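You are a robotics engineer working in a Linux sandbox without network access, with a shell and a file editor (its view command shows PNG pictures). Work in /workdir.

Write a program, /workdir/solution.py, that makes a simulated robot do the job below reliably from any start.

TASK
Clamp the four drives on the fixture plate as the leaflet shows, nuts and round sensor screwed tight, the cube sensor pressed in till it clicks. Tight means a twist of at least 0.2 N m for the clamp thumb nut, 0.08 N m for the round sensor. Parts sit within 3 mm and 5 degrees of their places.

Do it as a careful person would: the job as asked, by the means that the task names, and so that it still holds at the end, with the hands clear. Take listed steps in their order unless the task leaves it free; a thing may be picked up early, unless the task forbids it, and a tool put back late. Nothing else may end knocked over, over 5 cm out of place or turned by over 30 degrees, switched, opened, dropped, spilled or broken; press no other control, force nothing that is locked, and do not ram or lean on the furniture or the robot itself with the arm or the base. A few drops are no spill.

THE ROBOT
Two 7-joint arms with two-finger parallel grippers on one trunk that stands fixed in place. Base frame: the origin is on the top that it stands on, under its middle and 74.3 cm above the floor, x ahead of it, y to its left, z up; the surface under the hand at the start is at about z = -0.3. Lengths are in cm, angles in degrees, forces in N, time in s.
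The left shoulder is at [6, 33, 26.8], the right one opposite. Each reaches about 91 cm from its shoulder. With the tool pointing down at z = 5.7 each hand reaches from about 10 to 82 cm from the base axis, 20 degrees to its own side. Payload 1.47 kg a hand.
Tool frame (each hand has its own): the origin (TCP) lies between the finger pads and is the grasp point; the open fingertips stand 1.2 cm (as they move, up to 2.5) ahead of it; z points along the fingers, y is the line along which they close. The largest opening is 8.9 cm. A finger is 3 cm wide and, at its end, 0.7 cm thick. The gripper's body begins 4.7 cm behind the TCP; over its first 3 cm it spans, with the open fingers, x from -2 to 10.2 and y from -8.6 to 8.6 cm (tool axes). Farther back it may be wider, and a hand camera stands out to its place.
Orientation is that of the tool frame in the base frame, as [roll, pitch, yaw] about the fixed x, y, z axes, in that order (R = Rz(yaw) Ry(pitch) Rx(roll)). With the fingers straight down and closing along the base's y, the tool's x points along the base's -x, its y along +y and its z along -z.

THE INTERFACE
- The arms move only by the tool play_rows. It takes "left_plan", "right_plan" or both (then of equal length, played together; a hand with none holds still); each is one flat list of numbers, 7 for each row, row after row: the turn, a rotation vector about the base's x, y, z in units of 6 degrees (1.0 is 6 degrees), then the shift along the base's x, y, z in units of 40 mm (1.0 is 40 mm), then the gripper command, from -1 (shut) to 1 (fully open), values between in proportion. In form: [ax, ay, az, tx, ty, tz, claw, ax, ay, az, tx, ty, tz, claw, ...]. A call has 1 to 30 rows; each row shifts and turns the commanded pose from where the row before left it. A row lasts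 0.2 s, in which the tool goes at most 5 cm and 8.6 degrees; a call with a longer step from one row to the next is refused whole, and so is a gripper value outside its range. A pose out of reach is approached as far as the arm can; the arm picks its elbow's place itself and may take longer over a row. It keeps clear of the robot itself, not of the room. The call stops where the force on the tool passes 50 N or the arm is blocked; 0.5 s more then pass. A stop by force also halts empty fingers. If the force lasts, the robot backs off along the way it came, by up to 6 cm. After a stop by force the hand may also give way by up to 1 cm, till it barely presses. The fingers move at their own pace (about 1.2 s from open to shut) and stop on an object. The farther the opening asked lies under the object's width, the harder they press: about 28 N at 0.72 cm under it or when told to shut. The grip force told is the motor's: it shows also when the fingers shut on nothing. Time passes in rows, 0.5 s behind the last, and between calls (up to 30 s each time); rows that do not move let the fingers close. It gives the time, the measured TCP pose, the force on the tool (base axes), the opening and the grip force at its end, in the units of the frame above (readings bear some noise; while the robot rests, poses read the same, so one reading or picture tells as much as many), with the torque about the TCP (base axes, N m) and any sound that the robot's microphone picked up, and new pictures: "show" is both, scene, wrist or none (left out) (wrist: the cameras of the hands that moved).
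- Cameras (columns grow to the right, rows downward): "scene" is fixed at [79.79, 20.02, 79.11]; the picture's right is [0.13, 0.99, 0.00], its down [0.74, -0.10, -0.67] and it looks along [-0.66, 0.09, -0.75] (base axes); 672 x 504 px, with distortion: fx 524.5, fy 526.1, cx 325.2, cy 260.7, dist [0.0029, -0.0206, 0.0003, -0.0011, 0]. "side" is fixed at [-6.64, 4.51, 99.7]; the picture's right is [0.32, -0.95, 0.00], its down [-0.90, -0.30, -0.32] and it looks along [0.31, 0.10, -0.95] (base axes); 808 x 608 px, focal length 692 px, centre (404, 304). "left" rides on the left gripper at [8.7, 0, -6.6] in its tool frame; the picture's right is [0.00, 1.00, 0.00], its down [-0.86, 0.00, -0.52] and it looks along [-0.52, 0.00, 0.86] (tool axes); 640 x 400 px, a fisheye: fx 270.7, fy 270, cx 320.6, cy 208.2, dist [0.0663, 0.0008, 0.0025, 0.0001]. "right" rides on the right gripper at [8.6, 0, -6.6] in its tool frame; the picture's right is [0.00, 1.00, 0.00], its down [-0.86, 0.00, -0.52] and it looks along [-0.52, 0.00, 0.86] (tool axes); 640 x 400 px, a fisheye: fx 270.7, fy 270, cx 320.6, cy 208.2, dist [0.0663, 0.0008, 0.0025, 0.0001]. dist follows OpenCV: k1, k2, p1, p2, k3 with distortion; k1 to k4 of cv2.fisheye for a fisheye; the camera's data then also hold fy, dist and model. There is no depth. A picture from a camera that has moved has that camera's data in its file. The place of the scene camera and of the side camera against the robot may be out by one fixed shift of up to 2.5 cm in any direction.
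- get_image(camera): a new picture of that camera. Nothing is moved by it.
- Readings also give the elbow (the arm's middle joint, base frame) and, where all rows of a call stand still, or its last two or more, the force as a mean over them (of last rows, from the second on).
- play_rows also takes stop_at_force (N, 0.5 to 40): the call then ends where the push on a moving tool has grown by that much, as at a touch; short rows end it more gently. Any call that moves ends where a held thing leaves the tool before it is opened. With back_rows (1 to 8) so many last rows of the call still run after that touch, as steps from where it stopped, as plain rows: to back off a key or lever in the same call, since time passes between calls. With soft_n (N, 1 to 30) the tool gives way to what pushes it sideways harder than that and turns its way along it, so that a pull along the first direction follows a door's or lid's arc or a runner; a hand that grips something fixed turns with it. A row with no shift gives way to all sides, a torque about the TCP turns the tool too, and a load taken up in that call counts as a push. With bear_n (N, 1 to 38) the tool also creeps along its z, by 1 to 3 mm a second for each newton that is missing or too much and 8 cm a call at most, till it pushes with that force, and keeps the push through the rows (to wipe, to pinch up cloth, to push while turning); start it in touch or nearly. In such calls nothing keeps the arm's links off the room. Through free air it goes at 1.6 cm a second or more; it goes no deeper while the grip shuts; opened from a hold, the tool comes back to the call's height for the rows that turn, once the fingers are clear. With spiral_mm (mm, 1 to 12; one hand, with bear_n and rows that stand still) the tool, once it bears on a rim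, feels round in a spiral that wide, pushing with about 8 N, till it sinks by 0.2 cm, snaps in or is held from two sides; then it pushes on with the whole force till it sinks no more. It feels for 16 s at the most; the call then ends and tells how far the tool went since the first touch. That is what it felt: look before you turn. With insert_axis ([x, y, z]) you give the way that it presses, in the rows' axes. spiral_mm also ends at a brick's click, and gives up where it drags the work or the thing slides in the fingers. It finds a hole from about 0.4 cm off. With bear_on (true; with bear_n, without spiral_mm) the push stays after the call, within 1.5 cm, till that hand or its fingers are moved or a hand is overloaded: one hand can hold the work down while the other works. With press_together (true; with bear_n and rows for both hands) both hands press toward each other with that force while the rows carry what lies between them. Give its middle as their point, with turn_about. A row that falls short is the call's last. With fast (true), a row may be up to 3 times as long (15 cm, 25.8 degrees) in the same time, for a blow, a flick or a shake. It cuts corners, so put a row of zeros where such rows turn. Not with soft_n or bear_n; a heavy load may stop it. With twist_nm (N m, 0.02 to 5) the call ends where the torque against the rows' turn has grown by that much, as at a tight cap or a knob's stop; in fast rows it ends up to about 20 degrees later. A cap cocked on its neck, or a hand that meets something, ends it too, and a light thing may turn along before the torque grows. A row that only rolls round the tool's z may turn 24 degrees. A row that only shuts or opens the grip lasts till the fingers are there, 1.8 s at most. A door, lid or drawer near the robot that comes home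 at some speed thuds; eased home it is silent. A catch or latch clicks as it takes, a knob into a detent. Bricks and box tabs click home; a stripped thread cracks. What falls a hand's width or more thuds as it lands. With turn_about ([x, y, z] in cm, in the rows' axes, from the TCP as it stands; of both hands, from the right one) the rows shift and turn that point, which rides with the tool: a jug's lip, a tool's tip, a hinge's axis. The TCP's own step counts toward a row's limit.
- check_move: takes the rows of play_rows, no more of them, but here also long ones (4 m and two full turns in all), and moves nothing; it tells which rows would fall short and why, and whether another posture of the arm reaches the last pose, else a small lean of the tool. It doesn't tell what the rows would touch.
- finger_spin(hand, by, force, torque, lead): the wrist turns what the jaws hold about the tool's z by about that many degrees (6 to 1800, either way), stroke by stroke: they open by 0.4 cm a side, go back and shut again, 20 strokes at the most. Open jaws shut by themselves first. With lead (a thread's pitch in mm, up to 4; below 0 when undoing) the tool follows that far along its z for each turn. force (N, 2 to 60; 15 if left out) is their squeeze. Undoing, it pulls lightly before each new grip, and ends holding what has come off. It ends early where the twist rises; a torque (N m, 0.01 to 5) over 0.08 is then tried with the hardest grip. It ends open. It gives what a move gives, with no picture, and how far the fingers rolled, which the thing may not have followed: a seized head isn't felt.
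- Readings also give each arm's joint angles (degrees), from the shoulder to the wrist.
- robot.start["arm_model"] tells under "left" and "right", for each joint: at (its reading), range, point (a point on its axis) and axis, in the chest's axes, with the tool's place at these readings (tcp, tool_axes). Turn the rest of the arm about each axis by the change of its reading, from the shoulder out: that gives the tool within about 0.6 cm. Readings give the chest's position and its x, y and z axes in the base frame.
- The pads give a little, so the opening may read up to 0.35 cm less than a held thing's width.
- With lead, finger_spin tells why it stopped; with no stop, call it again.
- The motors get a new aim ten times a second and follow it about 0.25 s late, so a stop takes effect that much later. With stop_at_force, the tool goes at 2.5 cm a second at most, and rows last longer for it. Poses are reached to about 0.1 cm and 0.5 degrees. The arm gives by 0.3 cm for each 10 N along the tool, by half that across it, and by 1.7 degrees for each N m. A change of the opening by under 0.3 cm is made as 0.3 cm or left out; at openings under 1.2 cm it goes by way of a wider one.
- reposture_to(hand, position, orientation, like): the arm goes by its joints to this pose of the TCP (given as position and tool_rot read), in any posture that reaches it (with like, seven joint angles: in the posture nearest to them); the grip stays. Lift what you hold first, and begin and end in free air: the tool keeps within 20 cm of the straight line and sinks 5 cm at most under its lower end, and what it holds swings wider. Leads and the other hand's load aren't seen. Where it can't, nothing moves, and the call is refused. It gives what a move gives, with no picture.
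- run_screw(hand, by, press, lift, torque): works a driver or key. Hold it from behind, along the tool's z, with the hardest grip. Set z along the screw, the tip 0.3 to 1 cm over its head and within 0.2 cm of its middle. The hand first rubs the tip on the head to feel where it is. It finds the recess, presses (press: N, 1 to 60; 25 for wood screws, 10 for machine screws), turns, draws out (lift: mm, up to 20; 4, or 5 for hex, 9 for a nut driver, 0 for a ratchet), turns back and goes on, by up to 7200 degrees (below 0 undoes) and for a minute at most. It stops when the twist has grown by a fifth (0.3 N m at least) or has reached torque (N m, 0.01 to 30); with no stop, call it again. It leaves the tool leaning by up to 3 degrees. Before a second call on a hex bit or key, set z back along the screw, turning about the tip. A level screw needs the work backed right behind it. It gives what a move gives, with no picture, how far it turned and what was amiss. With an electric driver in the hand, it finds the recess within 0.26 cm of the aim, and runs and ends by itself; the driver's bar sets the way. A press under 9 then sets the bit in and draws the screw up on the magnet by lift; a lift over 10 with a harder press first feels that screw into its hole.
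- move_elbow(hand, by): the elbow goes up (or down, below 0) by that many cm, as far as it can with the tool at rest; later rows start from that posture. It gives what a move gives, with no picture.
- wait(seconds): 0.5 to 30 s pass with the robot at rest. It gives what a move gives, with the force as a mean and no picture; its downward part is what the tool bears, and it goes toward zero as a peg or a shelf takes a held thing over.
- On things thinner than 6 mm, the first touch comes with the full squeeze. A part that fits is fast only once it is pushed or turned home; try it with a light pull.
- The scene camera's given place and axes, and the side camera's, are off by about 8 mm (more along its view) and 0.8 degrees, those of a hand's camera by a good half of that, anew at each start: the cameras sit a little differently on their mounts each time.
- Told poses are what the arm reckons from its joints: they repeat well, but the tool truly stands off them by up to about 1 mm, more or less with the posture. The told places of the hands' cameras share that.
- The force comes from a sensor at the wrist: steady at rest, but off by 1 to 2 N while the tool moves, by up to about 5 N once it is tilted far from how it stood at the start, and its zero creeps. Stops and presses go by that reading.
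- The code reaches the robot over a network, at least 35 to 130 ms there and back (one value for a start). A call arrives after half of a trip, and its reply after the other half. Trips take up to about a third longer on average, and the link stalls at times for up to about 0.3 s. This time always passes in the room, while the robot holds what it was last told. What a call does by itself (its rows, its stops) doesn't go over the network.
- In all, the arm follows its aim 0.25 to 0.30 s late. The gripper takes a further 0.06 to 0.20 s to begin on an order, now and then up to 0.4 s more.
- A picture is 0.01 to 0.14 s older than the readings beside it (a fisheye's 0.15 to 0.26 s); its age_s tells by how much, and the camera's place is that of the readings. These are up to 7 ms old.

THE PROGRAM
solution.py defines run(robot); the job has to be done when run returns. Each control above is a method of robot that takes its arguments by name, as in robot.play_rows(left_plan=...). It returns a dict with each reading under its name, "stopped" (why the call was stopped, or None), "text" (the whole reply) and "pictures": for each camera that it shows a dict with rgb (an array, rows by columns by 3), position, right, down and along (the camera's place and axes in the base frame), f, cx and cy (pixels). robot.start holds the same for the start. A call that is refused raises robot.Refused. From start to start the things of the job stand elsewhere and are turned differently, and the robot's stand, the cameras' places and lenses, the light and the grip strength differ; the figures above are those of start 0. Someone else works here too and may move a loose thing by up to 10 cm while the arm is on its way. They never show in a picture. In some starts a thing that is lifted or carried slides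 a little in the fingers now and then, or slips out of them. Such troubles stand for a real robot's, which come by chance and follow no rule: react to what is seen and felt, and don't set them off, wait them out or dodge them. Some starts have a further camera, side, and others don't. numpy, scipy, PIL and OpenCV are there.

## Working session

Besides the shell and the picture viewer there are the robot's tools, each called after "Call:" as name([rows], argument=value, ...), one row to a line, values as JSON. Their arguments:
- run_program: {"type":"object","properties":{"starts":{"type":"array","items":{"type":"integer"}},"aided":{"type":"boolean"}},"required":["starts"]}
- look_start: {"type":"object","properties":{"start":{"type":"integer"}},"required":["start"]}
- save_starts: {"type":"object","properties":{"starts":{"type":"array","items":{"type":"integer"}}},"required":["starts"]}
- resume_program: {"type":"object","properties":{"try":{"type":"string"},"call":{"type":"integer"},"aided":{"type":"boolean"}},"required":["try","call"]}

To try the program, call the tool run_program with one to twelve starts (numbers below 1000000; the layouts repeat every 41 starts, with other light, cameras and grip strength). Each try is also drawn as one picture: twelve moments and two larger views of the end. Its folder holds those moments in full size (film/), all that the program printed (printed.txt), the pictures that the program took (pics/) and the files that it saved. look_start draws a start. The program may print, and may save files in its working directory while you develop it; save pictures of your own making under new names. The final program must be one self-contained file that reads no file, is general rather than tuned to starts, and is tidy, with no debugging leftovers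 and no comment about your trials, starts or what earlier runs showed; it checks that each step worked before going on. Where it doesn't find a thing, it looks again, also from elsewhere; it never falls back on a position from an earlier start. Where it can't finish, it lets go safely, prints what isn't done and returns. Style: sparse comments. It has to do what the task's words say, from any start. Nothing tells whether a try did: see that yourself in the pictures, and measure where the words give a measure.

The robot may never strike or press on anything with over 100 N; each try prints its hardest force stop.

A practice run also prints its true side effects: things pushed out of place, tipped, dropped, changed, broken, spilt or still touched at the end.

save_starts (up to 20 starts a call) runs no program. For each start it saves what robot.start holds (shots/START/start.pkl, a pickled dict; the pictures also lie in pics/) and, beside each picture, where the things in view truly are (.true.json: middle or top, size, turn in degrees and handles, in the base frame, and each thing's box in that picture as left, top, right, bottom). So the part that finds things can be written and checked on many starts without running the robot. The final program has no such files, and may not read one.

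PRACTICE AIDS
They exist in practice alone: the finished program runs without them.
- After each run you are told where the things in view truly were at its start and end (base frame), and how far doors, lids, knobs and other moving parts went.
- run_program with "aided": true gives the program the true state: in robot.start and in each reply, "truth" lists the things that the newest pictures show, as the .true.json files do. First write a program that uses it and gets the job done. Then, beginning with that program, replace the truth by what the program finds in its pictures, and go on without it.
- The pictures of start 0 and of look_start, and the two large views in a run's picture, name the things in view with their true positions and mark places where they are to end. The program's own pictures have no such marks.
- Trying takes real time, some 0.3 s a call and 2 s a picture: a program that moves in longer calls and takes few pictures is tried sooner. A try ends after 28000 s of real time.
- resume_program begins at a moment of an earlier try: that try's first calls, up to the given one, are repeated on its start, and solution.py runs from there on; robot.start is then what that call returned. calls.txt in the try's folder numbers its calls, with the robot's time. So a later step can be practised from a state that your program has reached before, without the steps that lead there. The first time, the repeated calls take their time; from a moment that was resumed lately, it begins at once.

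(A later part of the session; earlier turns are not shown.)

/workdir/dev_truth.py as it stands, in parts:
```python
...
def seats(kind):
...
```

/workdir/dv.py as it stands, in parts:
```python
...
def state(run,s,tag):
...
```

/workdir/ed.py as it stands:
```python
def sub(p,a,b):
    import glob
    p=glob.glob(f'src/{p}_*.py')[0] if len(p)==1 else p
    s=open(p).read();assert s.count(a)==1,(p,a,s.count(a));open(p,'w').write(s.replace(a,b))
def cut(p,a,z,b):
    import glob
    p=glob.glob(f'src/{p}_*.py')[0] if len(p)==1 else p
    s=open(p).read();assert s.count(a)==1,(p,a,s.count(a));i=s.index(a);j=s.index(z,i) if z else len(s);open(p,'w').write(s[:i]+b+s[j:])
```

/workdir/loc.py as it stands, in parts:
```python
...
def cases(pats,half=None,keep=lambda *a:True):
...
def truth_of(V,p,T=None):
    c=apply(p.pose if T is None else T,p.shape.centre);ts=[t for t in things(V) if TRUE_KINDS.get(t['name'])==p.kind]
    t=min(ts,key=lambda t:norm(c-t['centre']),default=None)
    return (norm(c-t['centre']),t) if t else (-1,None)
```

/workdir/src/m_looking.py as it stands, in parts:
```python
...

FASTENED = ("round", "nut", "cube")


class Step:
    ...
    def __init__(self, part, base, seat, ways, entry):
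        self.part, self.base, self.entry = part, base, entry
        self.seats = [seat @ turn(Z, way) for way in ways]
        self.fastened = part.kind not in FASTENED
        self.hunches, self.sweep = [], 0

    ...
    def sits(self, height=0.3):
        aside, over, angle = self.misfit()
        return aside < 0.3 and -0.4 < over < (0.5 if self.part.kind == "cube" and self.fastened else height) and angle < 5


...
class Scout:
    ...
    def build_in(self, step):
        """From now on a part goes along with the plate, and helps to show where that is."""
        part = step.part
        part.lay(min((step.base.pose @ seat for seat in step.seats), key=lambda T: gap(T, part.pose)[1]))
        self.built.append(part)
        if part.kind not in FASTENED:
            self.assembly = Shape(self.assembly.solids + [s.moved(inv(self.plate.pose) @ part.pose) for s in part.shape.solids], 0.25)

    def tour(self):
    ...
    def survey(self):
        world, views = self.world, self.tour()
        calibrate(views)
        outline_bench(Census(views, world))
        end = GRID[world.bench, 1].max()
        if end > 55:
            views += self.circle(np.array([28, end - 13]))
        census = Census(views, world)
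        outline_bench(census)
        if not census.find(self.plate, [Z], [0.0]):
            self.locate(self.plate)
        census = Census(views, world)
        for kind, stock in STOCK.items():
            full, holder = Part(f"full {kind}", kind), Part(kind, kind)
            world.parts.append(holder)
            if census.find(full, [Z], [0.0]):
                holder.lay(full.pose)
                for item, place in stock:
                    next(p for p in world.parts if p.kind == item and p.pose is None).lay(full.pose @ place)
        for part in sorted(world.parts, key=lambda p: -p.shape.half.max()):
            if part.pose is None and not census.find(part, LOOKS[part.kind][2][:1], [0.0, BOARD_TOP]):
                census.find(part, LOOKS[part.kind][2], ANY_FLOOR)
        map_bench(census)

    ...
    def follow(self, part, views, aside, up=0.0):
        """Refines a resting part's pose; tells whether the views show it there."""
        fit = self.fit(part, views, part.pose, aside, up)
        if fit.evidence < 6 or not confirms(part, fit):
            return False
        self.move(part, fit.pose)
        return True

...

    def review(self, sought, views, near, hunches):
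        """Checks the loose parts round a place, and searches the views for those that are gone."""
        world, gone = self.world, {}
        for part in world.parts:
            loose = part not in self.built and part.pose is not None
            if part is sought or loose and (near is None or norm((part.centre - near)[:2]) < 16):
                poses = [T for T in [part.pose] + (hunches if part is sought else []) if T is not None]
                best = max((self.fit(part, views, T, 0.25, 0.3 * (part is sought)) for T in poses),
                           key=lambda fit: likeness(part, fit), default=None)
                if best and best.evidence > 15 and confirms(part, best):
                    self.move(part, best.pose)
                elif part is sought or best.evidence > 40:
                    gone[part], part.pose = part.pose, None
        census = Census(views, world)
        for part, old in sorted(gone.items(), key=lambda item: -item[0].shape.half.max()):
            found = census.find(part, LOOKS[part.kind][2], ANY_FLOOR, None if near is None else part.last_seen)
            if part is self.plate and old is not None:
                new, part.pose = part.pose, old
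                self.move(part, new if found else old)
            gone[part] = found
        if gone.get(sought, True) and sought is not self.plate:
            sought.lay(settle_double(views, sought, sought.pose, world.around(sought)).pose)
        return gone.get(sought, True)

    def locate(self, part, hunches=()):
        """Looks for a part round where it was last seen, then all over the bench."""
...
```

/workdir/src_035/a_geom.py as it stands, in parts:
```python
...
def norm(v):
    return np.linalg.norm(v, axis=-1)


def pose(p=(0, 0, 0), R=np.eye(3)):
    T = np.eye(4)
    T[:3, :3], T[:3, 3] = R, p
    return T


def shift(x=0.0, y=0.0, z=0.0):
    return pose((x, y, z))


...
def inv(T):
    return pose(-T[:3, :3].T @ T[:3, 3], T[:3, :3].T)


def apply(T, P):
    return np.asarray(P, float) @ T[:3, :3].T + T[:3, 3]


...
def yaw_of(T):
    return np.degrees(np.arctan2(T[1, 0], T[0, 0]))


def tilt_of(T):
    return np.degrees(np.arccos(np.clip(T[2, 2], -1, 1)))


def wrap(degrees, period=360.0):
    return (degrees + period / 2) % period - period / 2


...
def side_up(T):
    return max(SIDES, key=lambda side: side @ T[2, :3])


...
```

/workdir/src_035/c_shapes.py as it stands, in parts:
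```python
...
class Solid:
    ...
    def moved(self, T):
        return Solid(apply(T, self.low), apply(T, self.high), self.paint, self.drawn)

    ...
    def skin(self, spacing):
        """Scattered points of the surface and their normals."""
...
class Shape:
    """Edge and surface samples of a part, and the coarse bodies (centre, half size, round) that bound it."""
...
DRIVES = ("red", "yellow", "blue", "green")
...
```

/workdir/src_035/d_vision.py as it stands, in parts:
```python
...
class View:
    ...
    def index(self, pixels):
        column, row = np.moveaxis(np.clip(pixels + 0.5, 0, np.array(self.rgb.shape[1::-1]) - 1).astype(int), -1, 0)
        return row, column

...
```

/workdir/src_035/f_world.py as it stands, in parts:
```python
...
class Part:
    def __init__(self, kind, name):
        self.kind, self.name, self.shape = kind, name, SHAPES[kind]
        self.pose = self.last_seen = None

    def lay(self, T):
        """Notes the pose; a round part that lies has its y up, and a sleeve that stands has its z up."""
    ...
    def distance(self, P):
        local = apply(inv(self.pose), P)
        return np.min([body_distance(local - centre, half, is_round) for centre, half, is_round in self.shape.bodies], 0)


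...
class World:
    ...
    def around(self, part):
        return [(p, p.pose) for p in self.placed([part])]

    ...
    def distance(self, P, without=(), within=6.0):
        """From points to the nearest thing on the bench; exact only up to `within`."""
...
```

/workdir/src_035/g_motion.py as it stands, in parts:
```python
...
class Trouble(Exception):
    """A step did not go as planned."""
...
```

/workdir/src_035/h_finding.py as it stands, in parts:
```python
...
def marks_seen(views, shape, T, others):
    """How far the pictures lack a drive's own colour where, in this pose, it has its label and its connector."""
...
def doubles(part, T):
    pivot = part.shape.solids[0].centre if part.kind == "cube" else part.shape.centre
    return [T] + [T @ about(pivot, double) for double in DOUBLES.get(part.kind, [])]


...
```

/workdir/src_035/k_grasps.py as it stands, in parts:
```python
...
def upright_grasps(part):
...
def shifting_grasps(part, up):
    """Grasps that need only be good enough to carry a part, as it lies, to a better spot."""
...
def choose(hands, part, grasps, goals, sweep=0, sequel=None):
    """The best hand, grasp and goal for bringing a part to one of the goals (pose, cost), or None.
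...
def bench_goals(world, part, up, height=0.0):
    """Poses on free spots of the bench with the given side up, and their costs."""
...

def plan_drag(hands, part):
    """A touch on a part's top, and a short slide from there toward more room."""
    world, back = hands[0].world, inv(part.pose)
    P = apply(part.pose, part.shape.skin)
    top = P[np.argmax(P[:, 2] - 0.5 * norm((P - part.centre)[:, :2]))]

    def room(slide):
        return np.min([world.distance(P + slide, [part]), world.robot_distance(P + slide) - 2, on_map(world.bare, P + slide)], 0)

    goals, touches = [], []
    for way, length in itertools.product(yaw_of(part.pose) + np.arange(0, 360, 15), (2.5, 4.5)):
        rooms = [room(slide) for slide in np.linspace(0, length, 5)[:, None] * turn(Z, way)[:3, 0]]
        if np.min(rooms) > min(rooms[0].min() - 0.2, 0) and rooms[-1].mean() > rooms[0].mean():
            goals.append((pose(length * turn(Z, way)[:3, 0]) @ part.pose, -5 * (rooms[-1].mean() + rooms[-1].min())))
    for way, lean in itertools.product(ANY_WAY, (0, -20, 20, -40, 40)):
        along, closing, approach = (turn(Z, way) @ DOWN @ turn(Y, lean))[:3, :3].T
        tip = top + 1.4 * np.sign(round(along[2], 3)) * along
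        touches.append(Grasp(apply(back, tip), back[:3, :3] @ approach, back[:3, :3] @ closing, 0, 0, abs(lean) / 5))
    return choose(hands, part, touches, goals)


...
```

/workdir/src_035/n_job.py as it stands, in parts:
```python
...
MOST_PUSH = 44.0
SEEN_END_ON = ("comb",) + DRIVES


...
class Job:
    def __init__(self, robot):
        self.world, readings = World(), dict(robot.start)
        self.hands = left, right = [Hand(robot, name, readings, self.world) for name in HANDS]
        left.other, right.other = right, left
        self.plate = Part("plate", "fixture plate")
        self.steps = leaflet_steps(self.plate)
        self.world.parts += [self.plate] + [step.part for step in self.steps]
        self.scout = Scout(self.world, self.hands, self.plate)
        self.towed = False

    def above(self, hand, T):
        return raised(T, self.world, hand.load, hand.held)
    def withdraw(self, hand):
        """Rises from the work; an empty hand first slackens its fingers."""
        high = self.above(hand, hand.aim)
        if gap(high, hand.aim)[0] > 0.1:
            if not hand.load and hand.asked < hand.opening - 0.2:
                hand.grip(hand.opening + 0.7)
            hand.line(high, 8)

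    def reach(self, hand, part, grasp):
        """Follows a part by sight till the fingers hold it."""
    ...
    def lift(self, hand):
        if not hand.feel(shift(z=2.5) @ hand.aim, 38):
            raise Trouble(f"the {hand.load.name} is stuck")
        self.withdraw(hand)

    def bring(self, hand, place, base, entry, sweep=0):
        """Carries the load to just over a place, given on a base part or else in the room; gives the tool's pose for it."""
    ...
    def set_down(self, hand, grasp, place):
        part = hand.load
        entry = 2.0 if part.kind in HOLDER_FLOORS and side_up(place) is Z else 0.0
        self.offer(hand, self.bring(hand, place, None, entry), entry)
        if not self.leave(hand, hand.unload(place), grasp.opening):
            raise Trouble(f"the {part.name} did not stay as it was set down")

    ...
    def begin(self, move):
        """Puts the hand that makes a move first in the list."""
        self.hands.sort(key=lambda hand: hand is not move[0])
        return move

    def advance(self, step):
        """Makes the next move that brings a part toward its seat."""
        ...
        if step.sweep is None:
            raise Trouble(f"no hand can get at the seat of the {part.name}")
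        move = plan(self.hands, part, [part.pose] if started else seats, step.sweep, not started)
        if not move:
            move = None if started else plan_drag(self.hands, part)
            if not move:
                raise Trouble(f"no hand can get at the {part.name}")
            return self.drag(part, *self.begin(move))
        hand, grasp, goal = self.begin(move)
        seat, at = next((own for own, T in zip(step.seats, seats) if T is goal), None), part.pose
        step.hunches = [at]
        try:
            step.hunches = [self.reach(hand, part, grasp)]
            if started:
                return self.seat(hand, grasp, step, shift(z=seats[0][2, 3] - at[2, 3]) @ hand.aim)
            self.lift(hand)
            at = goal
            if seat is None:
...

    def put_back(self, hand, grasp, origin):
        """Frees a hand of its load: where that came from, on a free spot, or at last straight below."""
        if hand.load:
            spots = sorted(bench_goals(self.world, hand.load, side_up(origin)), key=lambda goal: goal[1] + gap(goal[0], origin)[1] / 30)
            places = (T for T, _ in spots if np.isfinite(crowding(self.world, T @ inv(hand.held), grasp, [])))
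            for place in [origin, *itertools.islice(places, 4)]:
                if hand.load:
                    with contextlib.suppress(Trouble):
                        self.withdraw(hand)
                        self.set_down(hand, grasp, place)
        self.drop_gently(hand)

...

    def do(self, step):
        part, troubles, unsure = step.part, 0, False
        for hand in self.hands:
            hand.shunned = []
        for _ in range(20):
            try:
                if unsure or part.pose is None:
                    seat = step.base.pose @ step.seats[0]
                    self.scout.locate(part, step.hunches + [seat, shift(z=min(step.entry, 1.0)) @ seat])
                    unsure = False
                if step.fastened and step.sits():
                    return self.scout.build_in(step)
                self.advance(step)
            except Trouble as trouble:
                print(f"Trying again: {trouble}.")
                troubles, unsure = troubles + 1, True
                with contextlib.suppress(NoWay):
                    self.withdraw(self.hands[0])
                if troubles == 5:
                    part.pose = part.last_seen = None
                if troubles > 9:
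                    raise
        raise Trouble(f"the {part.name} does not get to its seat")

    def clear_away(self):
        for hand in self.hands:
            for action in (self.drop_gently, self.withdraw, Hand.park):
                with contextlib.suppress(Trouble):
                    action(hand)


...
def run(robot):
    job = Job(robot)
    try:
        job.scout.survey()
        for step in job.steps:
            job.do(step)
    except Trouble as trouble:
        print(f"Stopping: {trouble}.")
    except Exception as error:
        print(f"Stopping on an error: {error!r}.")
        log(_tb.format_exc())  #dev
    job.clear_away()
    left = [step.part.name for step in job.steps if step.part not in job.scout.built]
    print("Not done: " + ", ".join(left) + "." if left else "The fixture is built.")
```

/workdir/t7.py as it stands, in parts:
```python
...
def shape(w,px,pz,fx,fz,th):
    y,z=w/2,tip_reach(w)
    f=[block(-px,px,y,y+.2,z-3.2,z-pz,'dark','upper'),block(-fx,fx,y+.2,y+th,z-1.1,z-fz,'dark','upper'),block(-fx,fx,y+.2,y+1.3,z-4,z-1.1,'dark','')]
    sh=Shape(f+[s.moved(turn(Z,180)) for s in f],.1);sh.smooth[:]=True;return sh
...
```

View /workdir/v/a.png

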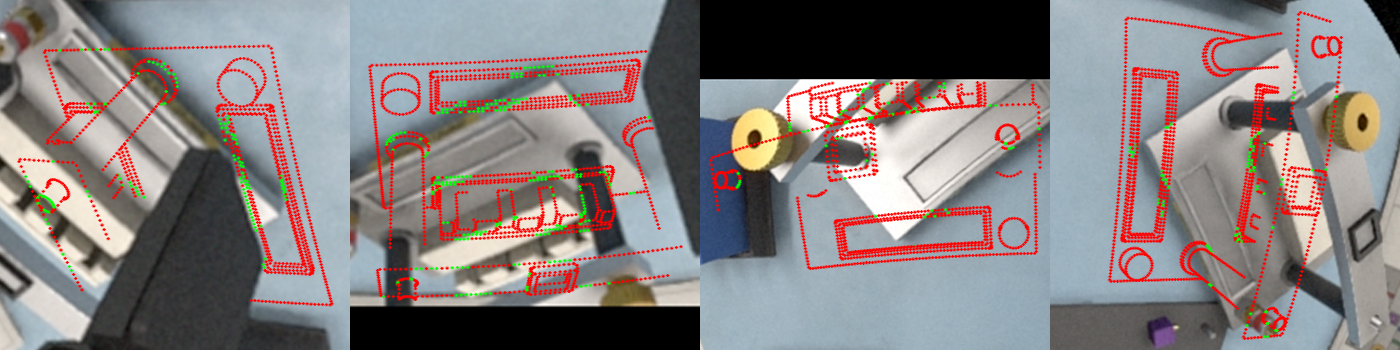

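```bash
cd /workdir; cat > /tmp/e.py <<'E'
from ed import *
sub('m','''        self.built.append(part)
        if part.kind not in FASTENED:
            self.assembly = Shape(self.assembly.solids + [s.moved(inv(self.plate.pose) @ part.pose) for s in part.shape.solids], 0.25)
''','''        self.note_built(self.built + [part])

    def loosen(self, part):
        self.note_built([p for p in self.built if p is not part])

    def note_built(self, parts):
        solids = [s.moved(inv(self.plate.pose) @ p.pose) for p in parts if p.kind not in FASTENED for s in p.shape.solids]
        self.built, self.assembly = parts, Shape(self.plate.shape.solids + solids, 0.25)
''')
sub('m','''    def review(self, sought, views, near, hunches):
        """Checks the loose parts round a place, and searches the views for those that are gone."""
        world, gone = self.world, {}
        for part in world.parts:
            loose = part not in self.built and part.pose is not None
            if part is sought or loose and (near is None or norm((part.centre - near)[:2]) < 16):
''','''    def inspect(self, views):
        """Finds the combs and drives that have been knocked out of their seats before the bar has come to hold them."""
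        upset, exposed = [], [p for p in self.built if p.kind in SEEN_END_ON]
        if exposed and all(p.kind != "bar" for p in self.built) and self.follow(self.plate, views, 0.25):
            for part in exposed:
                fit = self.fit(part, views, part.pose, 0.15, 0.3)
                if fit.evidence > 100 and (fit.edges < 0.33 or tilt_of(fit.pose) > 7):
                    upset.append(part)
                    self.loosen(part)
                    part.lay(fit.pose)
        return upset

    def review(self, sought, views, near, hunches):
        """Checks the loose parts round a place, and searches the views for those that are gone."""
        world, gone, upset = self.world, {}, self.inspect(views)
        for part in world.parts:
            loose = part not in self.built and part.pose is not None
            if part is sought or part in upset or loose and (near is None or norm((part.centre - near)[:2]) < 16):
''')
sub('m','''FASTENED = ("round", "nut", "cube")
''','''FASTENED = ("round", "nut", "cube")
SEEN_END_ON = ("comb",) + DRIVES
''')
sub('n','''SEEN_END_ON = ("comb",) + DRIVES
''','')
sub('m',"self.hunches, self.sweep = [], 0","self.hunches, self.sweep, self.rounds, self.troubles = [], 0, 0, 0")
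sub('f',"self.pose = self.last_seen = None","self.pose = self.last_seen = self.slot = None")
sub('m',"""                    next(p for p in world.parts if p.kind == item and p.pose is None).lay(full.pose @ place)
""","""                    part = next(p for p in world.parts if p.kind == item and p.pose is None)
                    part.lay(full.pose @ place)
                    part.slot = part.pose
""")
sub('k','''def plan_drag(''','''def plan_aside(hands, part):
    """A move that lays a part out of the way, if it can be in the slot that it came from."""
    up = side_up(part.pose)
    goals = bench_goals(hands[0].world, part, up) + ([(part.slot, -10)] if up is Z and part.slot is not None else [])
    return choose(hands, part, upright_grasps(part) if up is Z else shifting_grasps(part, up), goals)


def plan_drag(''')
cut('n','''        hand, grasp, goal = self.begin(move)
        seat, at''','''    def put_back(''','''        self.carry_out(step, move, next((own for own, T in zip(step.seats, seats) if T is move[2]), None), started)

    def take_off(self, step):
        move = plan_aside(self.hands, step.part)
        if not move:
            raise Trouble(f"no hand can get at the {step.part.name}")
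        self.scout.loosen(step.part)
        self.carry_out(step, move)

    def carry_out(self, step, move, seat=None, started=False):
        """Takes a part to a free spot or into a seat, or goes on fastening it there."""
        hand, grasp, goal = self.begin(move)
        part, at = step.part, step.part.pose
        step.hunches = [at]
        try:
            step.hunches = [self.reach(hand, part, grasp)]
            if started:
                return self.seat(hand, grasp, step, shift(z=(step.base.pose @ step.seats[0] - at)[2, 3]) @ hand.aim)
            self.lift(hand)
            at = goal
            if seat is None:
                return self.set_down(hand, grasp, goal)
            self.seat(hand, grasp, step, self.bring(hand, seat, step.base, step.entry, step.sweep))
        except Trouble:
            hand.shunned.append(at @ grasp.tool)
            self.put_back(hand, grasp, step.hunches[0])
            raise

''')
cut('n','''    def do(self, step):''','''    def clear_away(''','''    def open_steps(self):
        return [step for step in self.steps if step.part not in self.scout.built]

    def uppermost(self, step):
        """The step itself, or the later one whose part has to come off before this one's can be handled."""
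        poses = step.part.pose, step.base.pose @ step.seats[0]
        P = np.concatenate([apply(shift(z=z) @ T, step.part.shape.skin[::3]) for T in poses for z in range(1, 10)])
        for later in self.steps[:self.steps.index(step):-1]:
            if later.part.pose is not None and later.part.distance(P).min() < -0.2:
                return self.uppermost(later)
        return step

    def work_at(self, step):
        if self.doubt or step.part.pose is None:
            sought = self.doubt = self.doubt or step
            seat = sought.base.pose @ sought.seats[0]
            self.scout.locate(sought.part, sought.hunches + [seat, shift(z=min(sought.entry, 1.0)) @ seat])
        elif step.fastened and step.sits():
            self.scout.build_in(step)
        else:
            self.doubt = self.uppermost(step)
            if self.doubt is step:
                self.advance(step)
            else:
                self.take_off(self.doubt)
        self.doubt = None

    def do(self, step):
        """Works at a step till it is done, or till an earlier one is seen to have come undone."""
        for hand in self.hands:
            hand.shunned = []
        while self.open_steps()[:1] == [step]:
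            step.rounds += 1
            if step.rounds > 40:
                raise Trouble(f"the {step.part.name} does not get to its seat")
            try:
                self.work_at(step)
            except Trouble as trouble:
                print(f"Trying again: {trouble}.")
                step.troubles += 1
                with contextlib.suppress(NoWay):
                    self.withdraw(self.hands[0])
                if step.troubles == 5:
                    self.doubt.part.pose = self.doubt.part.last_seen = None
                if step.troubles > 9:
                    raise

''')
sub('n',"""        self.towed = False

""","""        self.towed, self.doubt = False, None

""")
sub('n',"""        for step in job.steps:
            job.do(step)
""","""        while job.open_steps():
            job.do(job.open_steps()[0])
""")
sub('n',"left = [step.part.name for step in job.steps if step.part not in job.scout.built]","left = [step.part.name for step in job.open_steps()]")
E
PYTHONPATH=. python3 /tmp/e.py
cat > t88.py <<'E'
from loc import *
for tag,J,st,V in cases(['029*','03*'],int(sys.argv[1]),lambda p,n,i:'drive' in n):
    S=J.scout;p=st.part;seat=J.plate.pose@st.seats[0];st0=state(*tag.split(':')[0].split('_start'),p.name)[2].part.pose
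    fs=[S.fit(p,V,T,.25,.3) for T in (p.pose,st0,seat) if T is not None];f=max(fs,key=lambda f:f.score)
    if f.edges<.5: continue
    e,t=truth_of(V,p,f.pose)
    print(tag,p.kind,'e%.2f'%f.edges,'dyaw %.0f tilt %.0f/%s'%(wrap(yaw_of(f.pose)-t['yaw']),tilt_of(f.pose),t['tilt']),np.array([marks_seen(V,p.shape,A,J.world.around(p)) for A in doubles(p,f.pose)]).round(2))
E
export OMP_NUM_THREADS=1; (python3 t88.py 0 > /tmp/a0 & python3 t88.py 1 >/tmp/a1; wait); cat /tmp/a0 /tmp/a1
```

```text
029_start27:58 red e0.81 dyaw 0 tilt 11/11 [ 0.2   0.21 -0.02 -0.13]
031_start37:45 yellow e0.81 dyaw -0 tilt 0/0 [ 0.25  0.17 -0.07  0.13]
031_start37:63 green e0.77 dyaw 0 tilt 0/0 [ 0.26  0.27 -0.47 -0.25]
031_start39:44 yellow e0.79 dyaw 1 tilt 0/0 [-0.19 -0.08 -0.5  -0.47]
031_start39:50 blue e0.80 dyaw -0 tilt 0/0 [ 0.44  0.06 -0.07 -0.45]
031_start45:107 red e0.88 dyaw 0 tilt 0/0 [0.24 0.16 0.24 0.  ]
031_start45:119 yellow e0.84 dyaw -0 tilt 0/0 [ 0.07  0.06 -0.07 -0.05]
031_start45:137 green e0.80 dyaw -0 tilt 0/0 [ 0.34  0.06 -0.47 -0.44]
035_start83:71 red e0.65 dyaw 0 tilt 8/8 [ 0.37  0.4  -0.52 -0.42]
035_start83:81 red e0.64 dyaw -0 tilt 9/9 [ 0.37  0.4  -0.57 -0.37]
035_start83:87 red e0.64 dyaw -0 tilt 8/9 [ 0.28  0.44 -0.52 -0.35]
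035_start83:111 red e0.65 dyaw 0 tilt 8/8 [ 0.37  0.34 -0.44 -0.32]
035_start83:121 red e0.63 dyaw 0 tilt 8/8 [ 0.37  0.28 -0.52 -0.32]
035_start83:131 red e0.63 dyaw 0 tilt 8/9 [ 0.25  0.34 -0.62 -0.48]
035_start83:141 red e0.65 dyaw -0 tilt 9/9 [ 0.31  0.28 -0.57 -0.42]
031_start40:48 red e0.88 dyaw 1 tilt 0/0 [ 0.31 -0.07  0.14 -0.06]
031_start44:74 yellow e0.85 dyaw 1 tilt 0/0 [0.17 0.16 0.14 0.  ]
034_start76:78 green e0.74 dyaw 0 tilt 20/20 [ 0.07 -0.23 -0.15 -0.48]
035_start89:39 red e0.85 dyaw -1 tilt 0/0 [0.13 0.13 0.   0.12]
```

```bash
cd /workdir && ls && wc -l src/*
```

```text
__pycache__
ba0.py
base0.py
build.py
cams1.pkl
dev_log.py
dev_truth.py
dv.py
e2.py
ed.py
exp_arm.py
exp_drag.py
exp_drop.py
exp_flip.py
exp_nut.py
fails.py
lb.sh
lc.sh
lg.sh
loc.py
ls.sh
m2.py
m3.py
meas.py
mk.sh
mont.py
mounts.pkl
mv.py
pics
plot_lay.py
resume.py
runs
sh.py
shots
solution.py
src
src_016
src_022
src_024
src_029
src_034
src_035
start0
t1.py
t10.py
t11.py
t12.py
t13.py
t14.py
t15.py
t16.py
t17.py
t18.py
t19.py
t2.py
t20.py
t21.py
t22.py
t23.py
t24.py
t25.py
t26.py
t27.py
t28.py
t29.py
t3.py
t30.py
t31.py
t32.py
t33.py
t34.py
t35.py
t36.py
t37.py
t37b.py
t38.py
t39.py
t4.py
t40.py
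t41.py
t42.py
t43.py
t44.py
t45.py
t46.py
t47.py
t48.py
t49.py
t5.py
t50.py
t51.py
t52.py
t53.py
t54.py
t55.py
t56.py
t57.py
t58.py
t59.py
t6.py
t60.py
t61.py
t62.py
t63.py
t64.py
t65.py
t66.py
t67.py
t68.py
t69.py
t7.py
t70.py
t71.py
t71b.py
t72.py
t73.py
t74.py
t75.py
t76.py
t77.py
t78.py
t79.py
t8.py
t80.py
t81.py
t82.py
t83.py
t84.py
t85.py
t86.py
t87.py
t88.py
t9.py
tr.py
v
x1.py
x2.py
x3.py
x4.py
x5.py
x6.py
    99 src/a_geom.py
   110 src/b_arm.py
   247 src/c_shapes.py
   331 src/d_vision.py
   140 src/f_world.py
   281 src/g_motion.py
   246 src/h_finding.py
   256 src/k_grasps.py
   237 src/m_looking.py
   365 src/n_job.py
  2312 total
```

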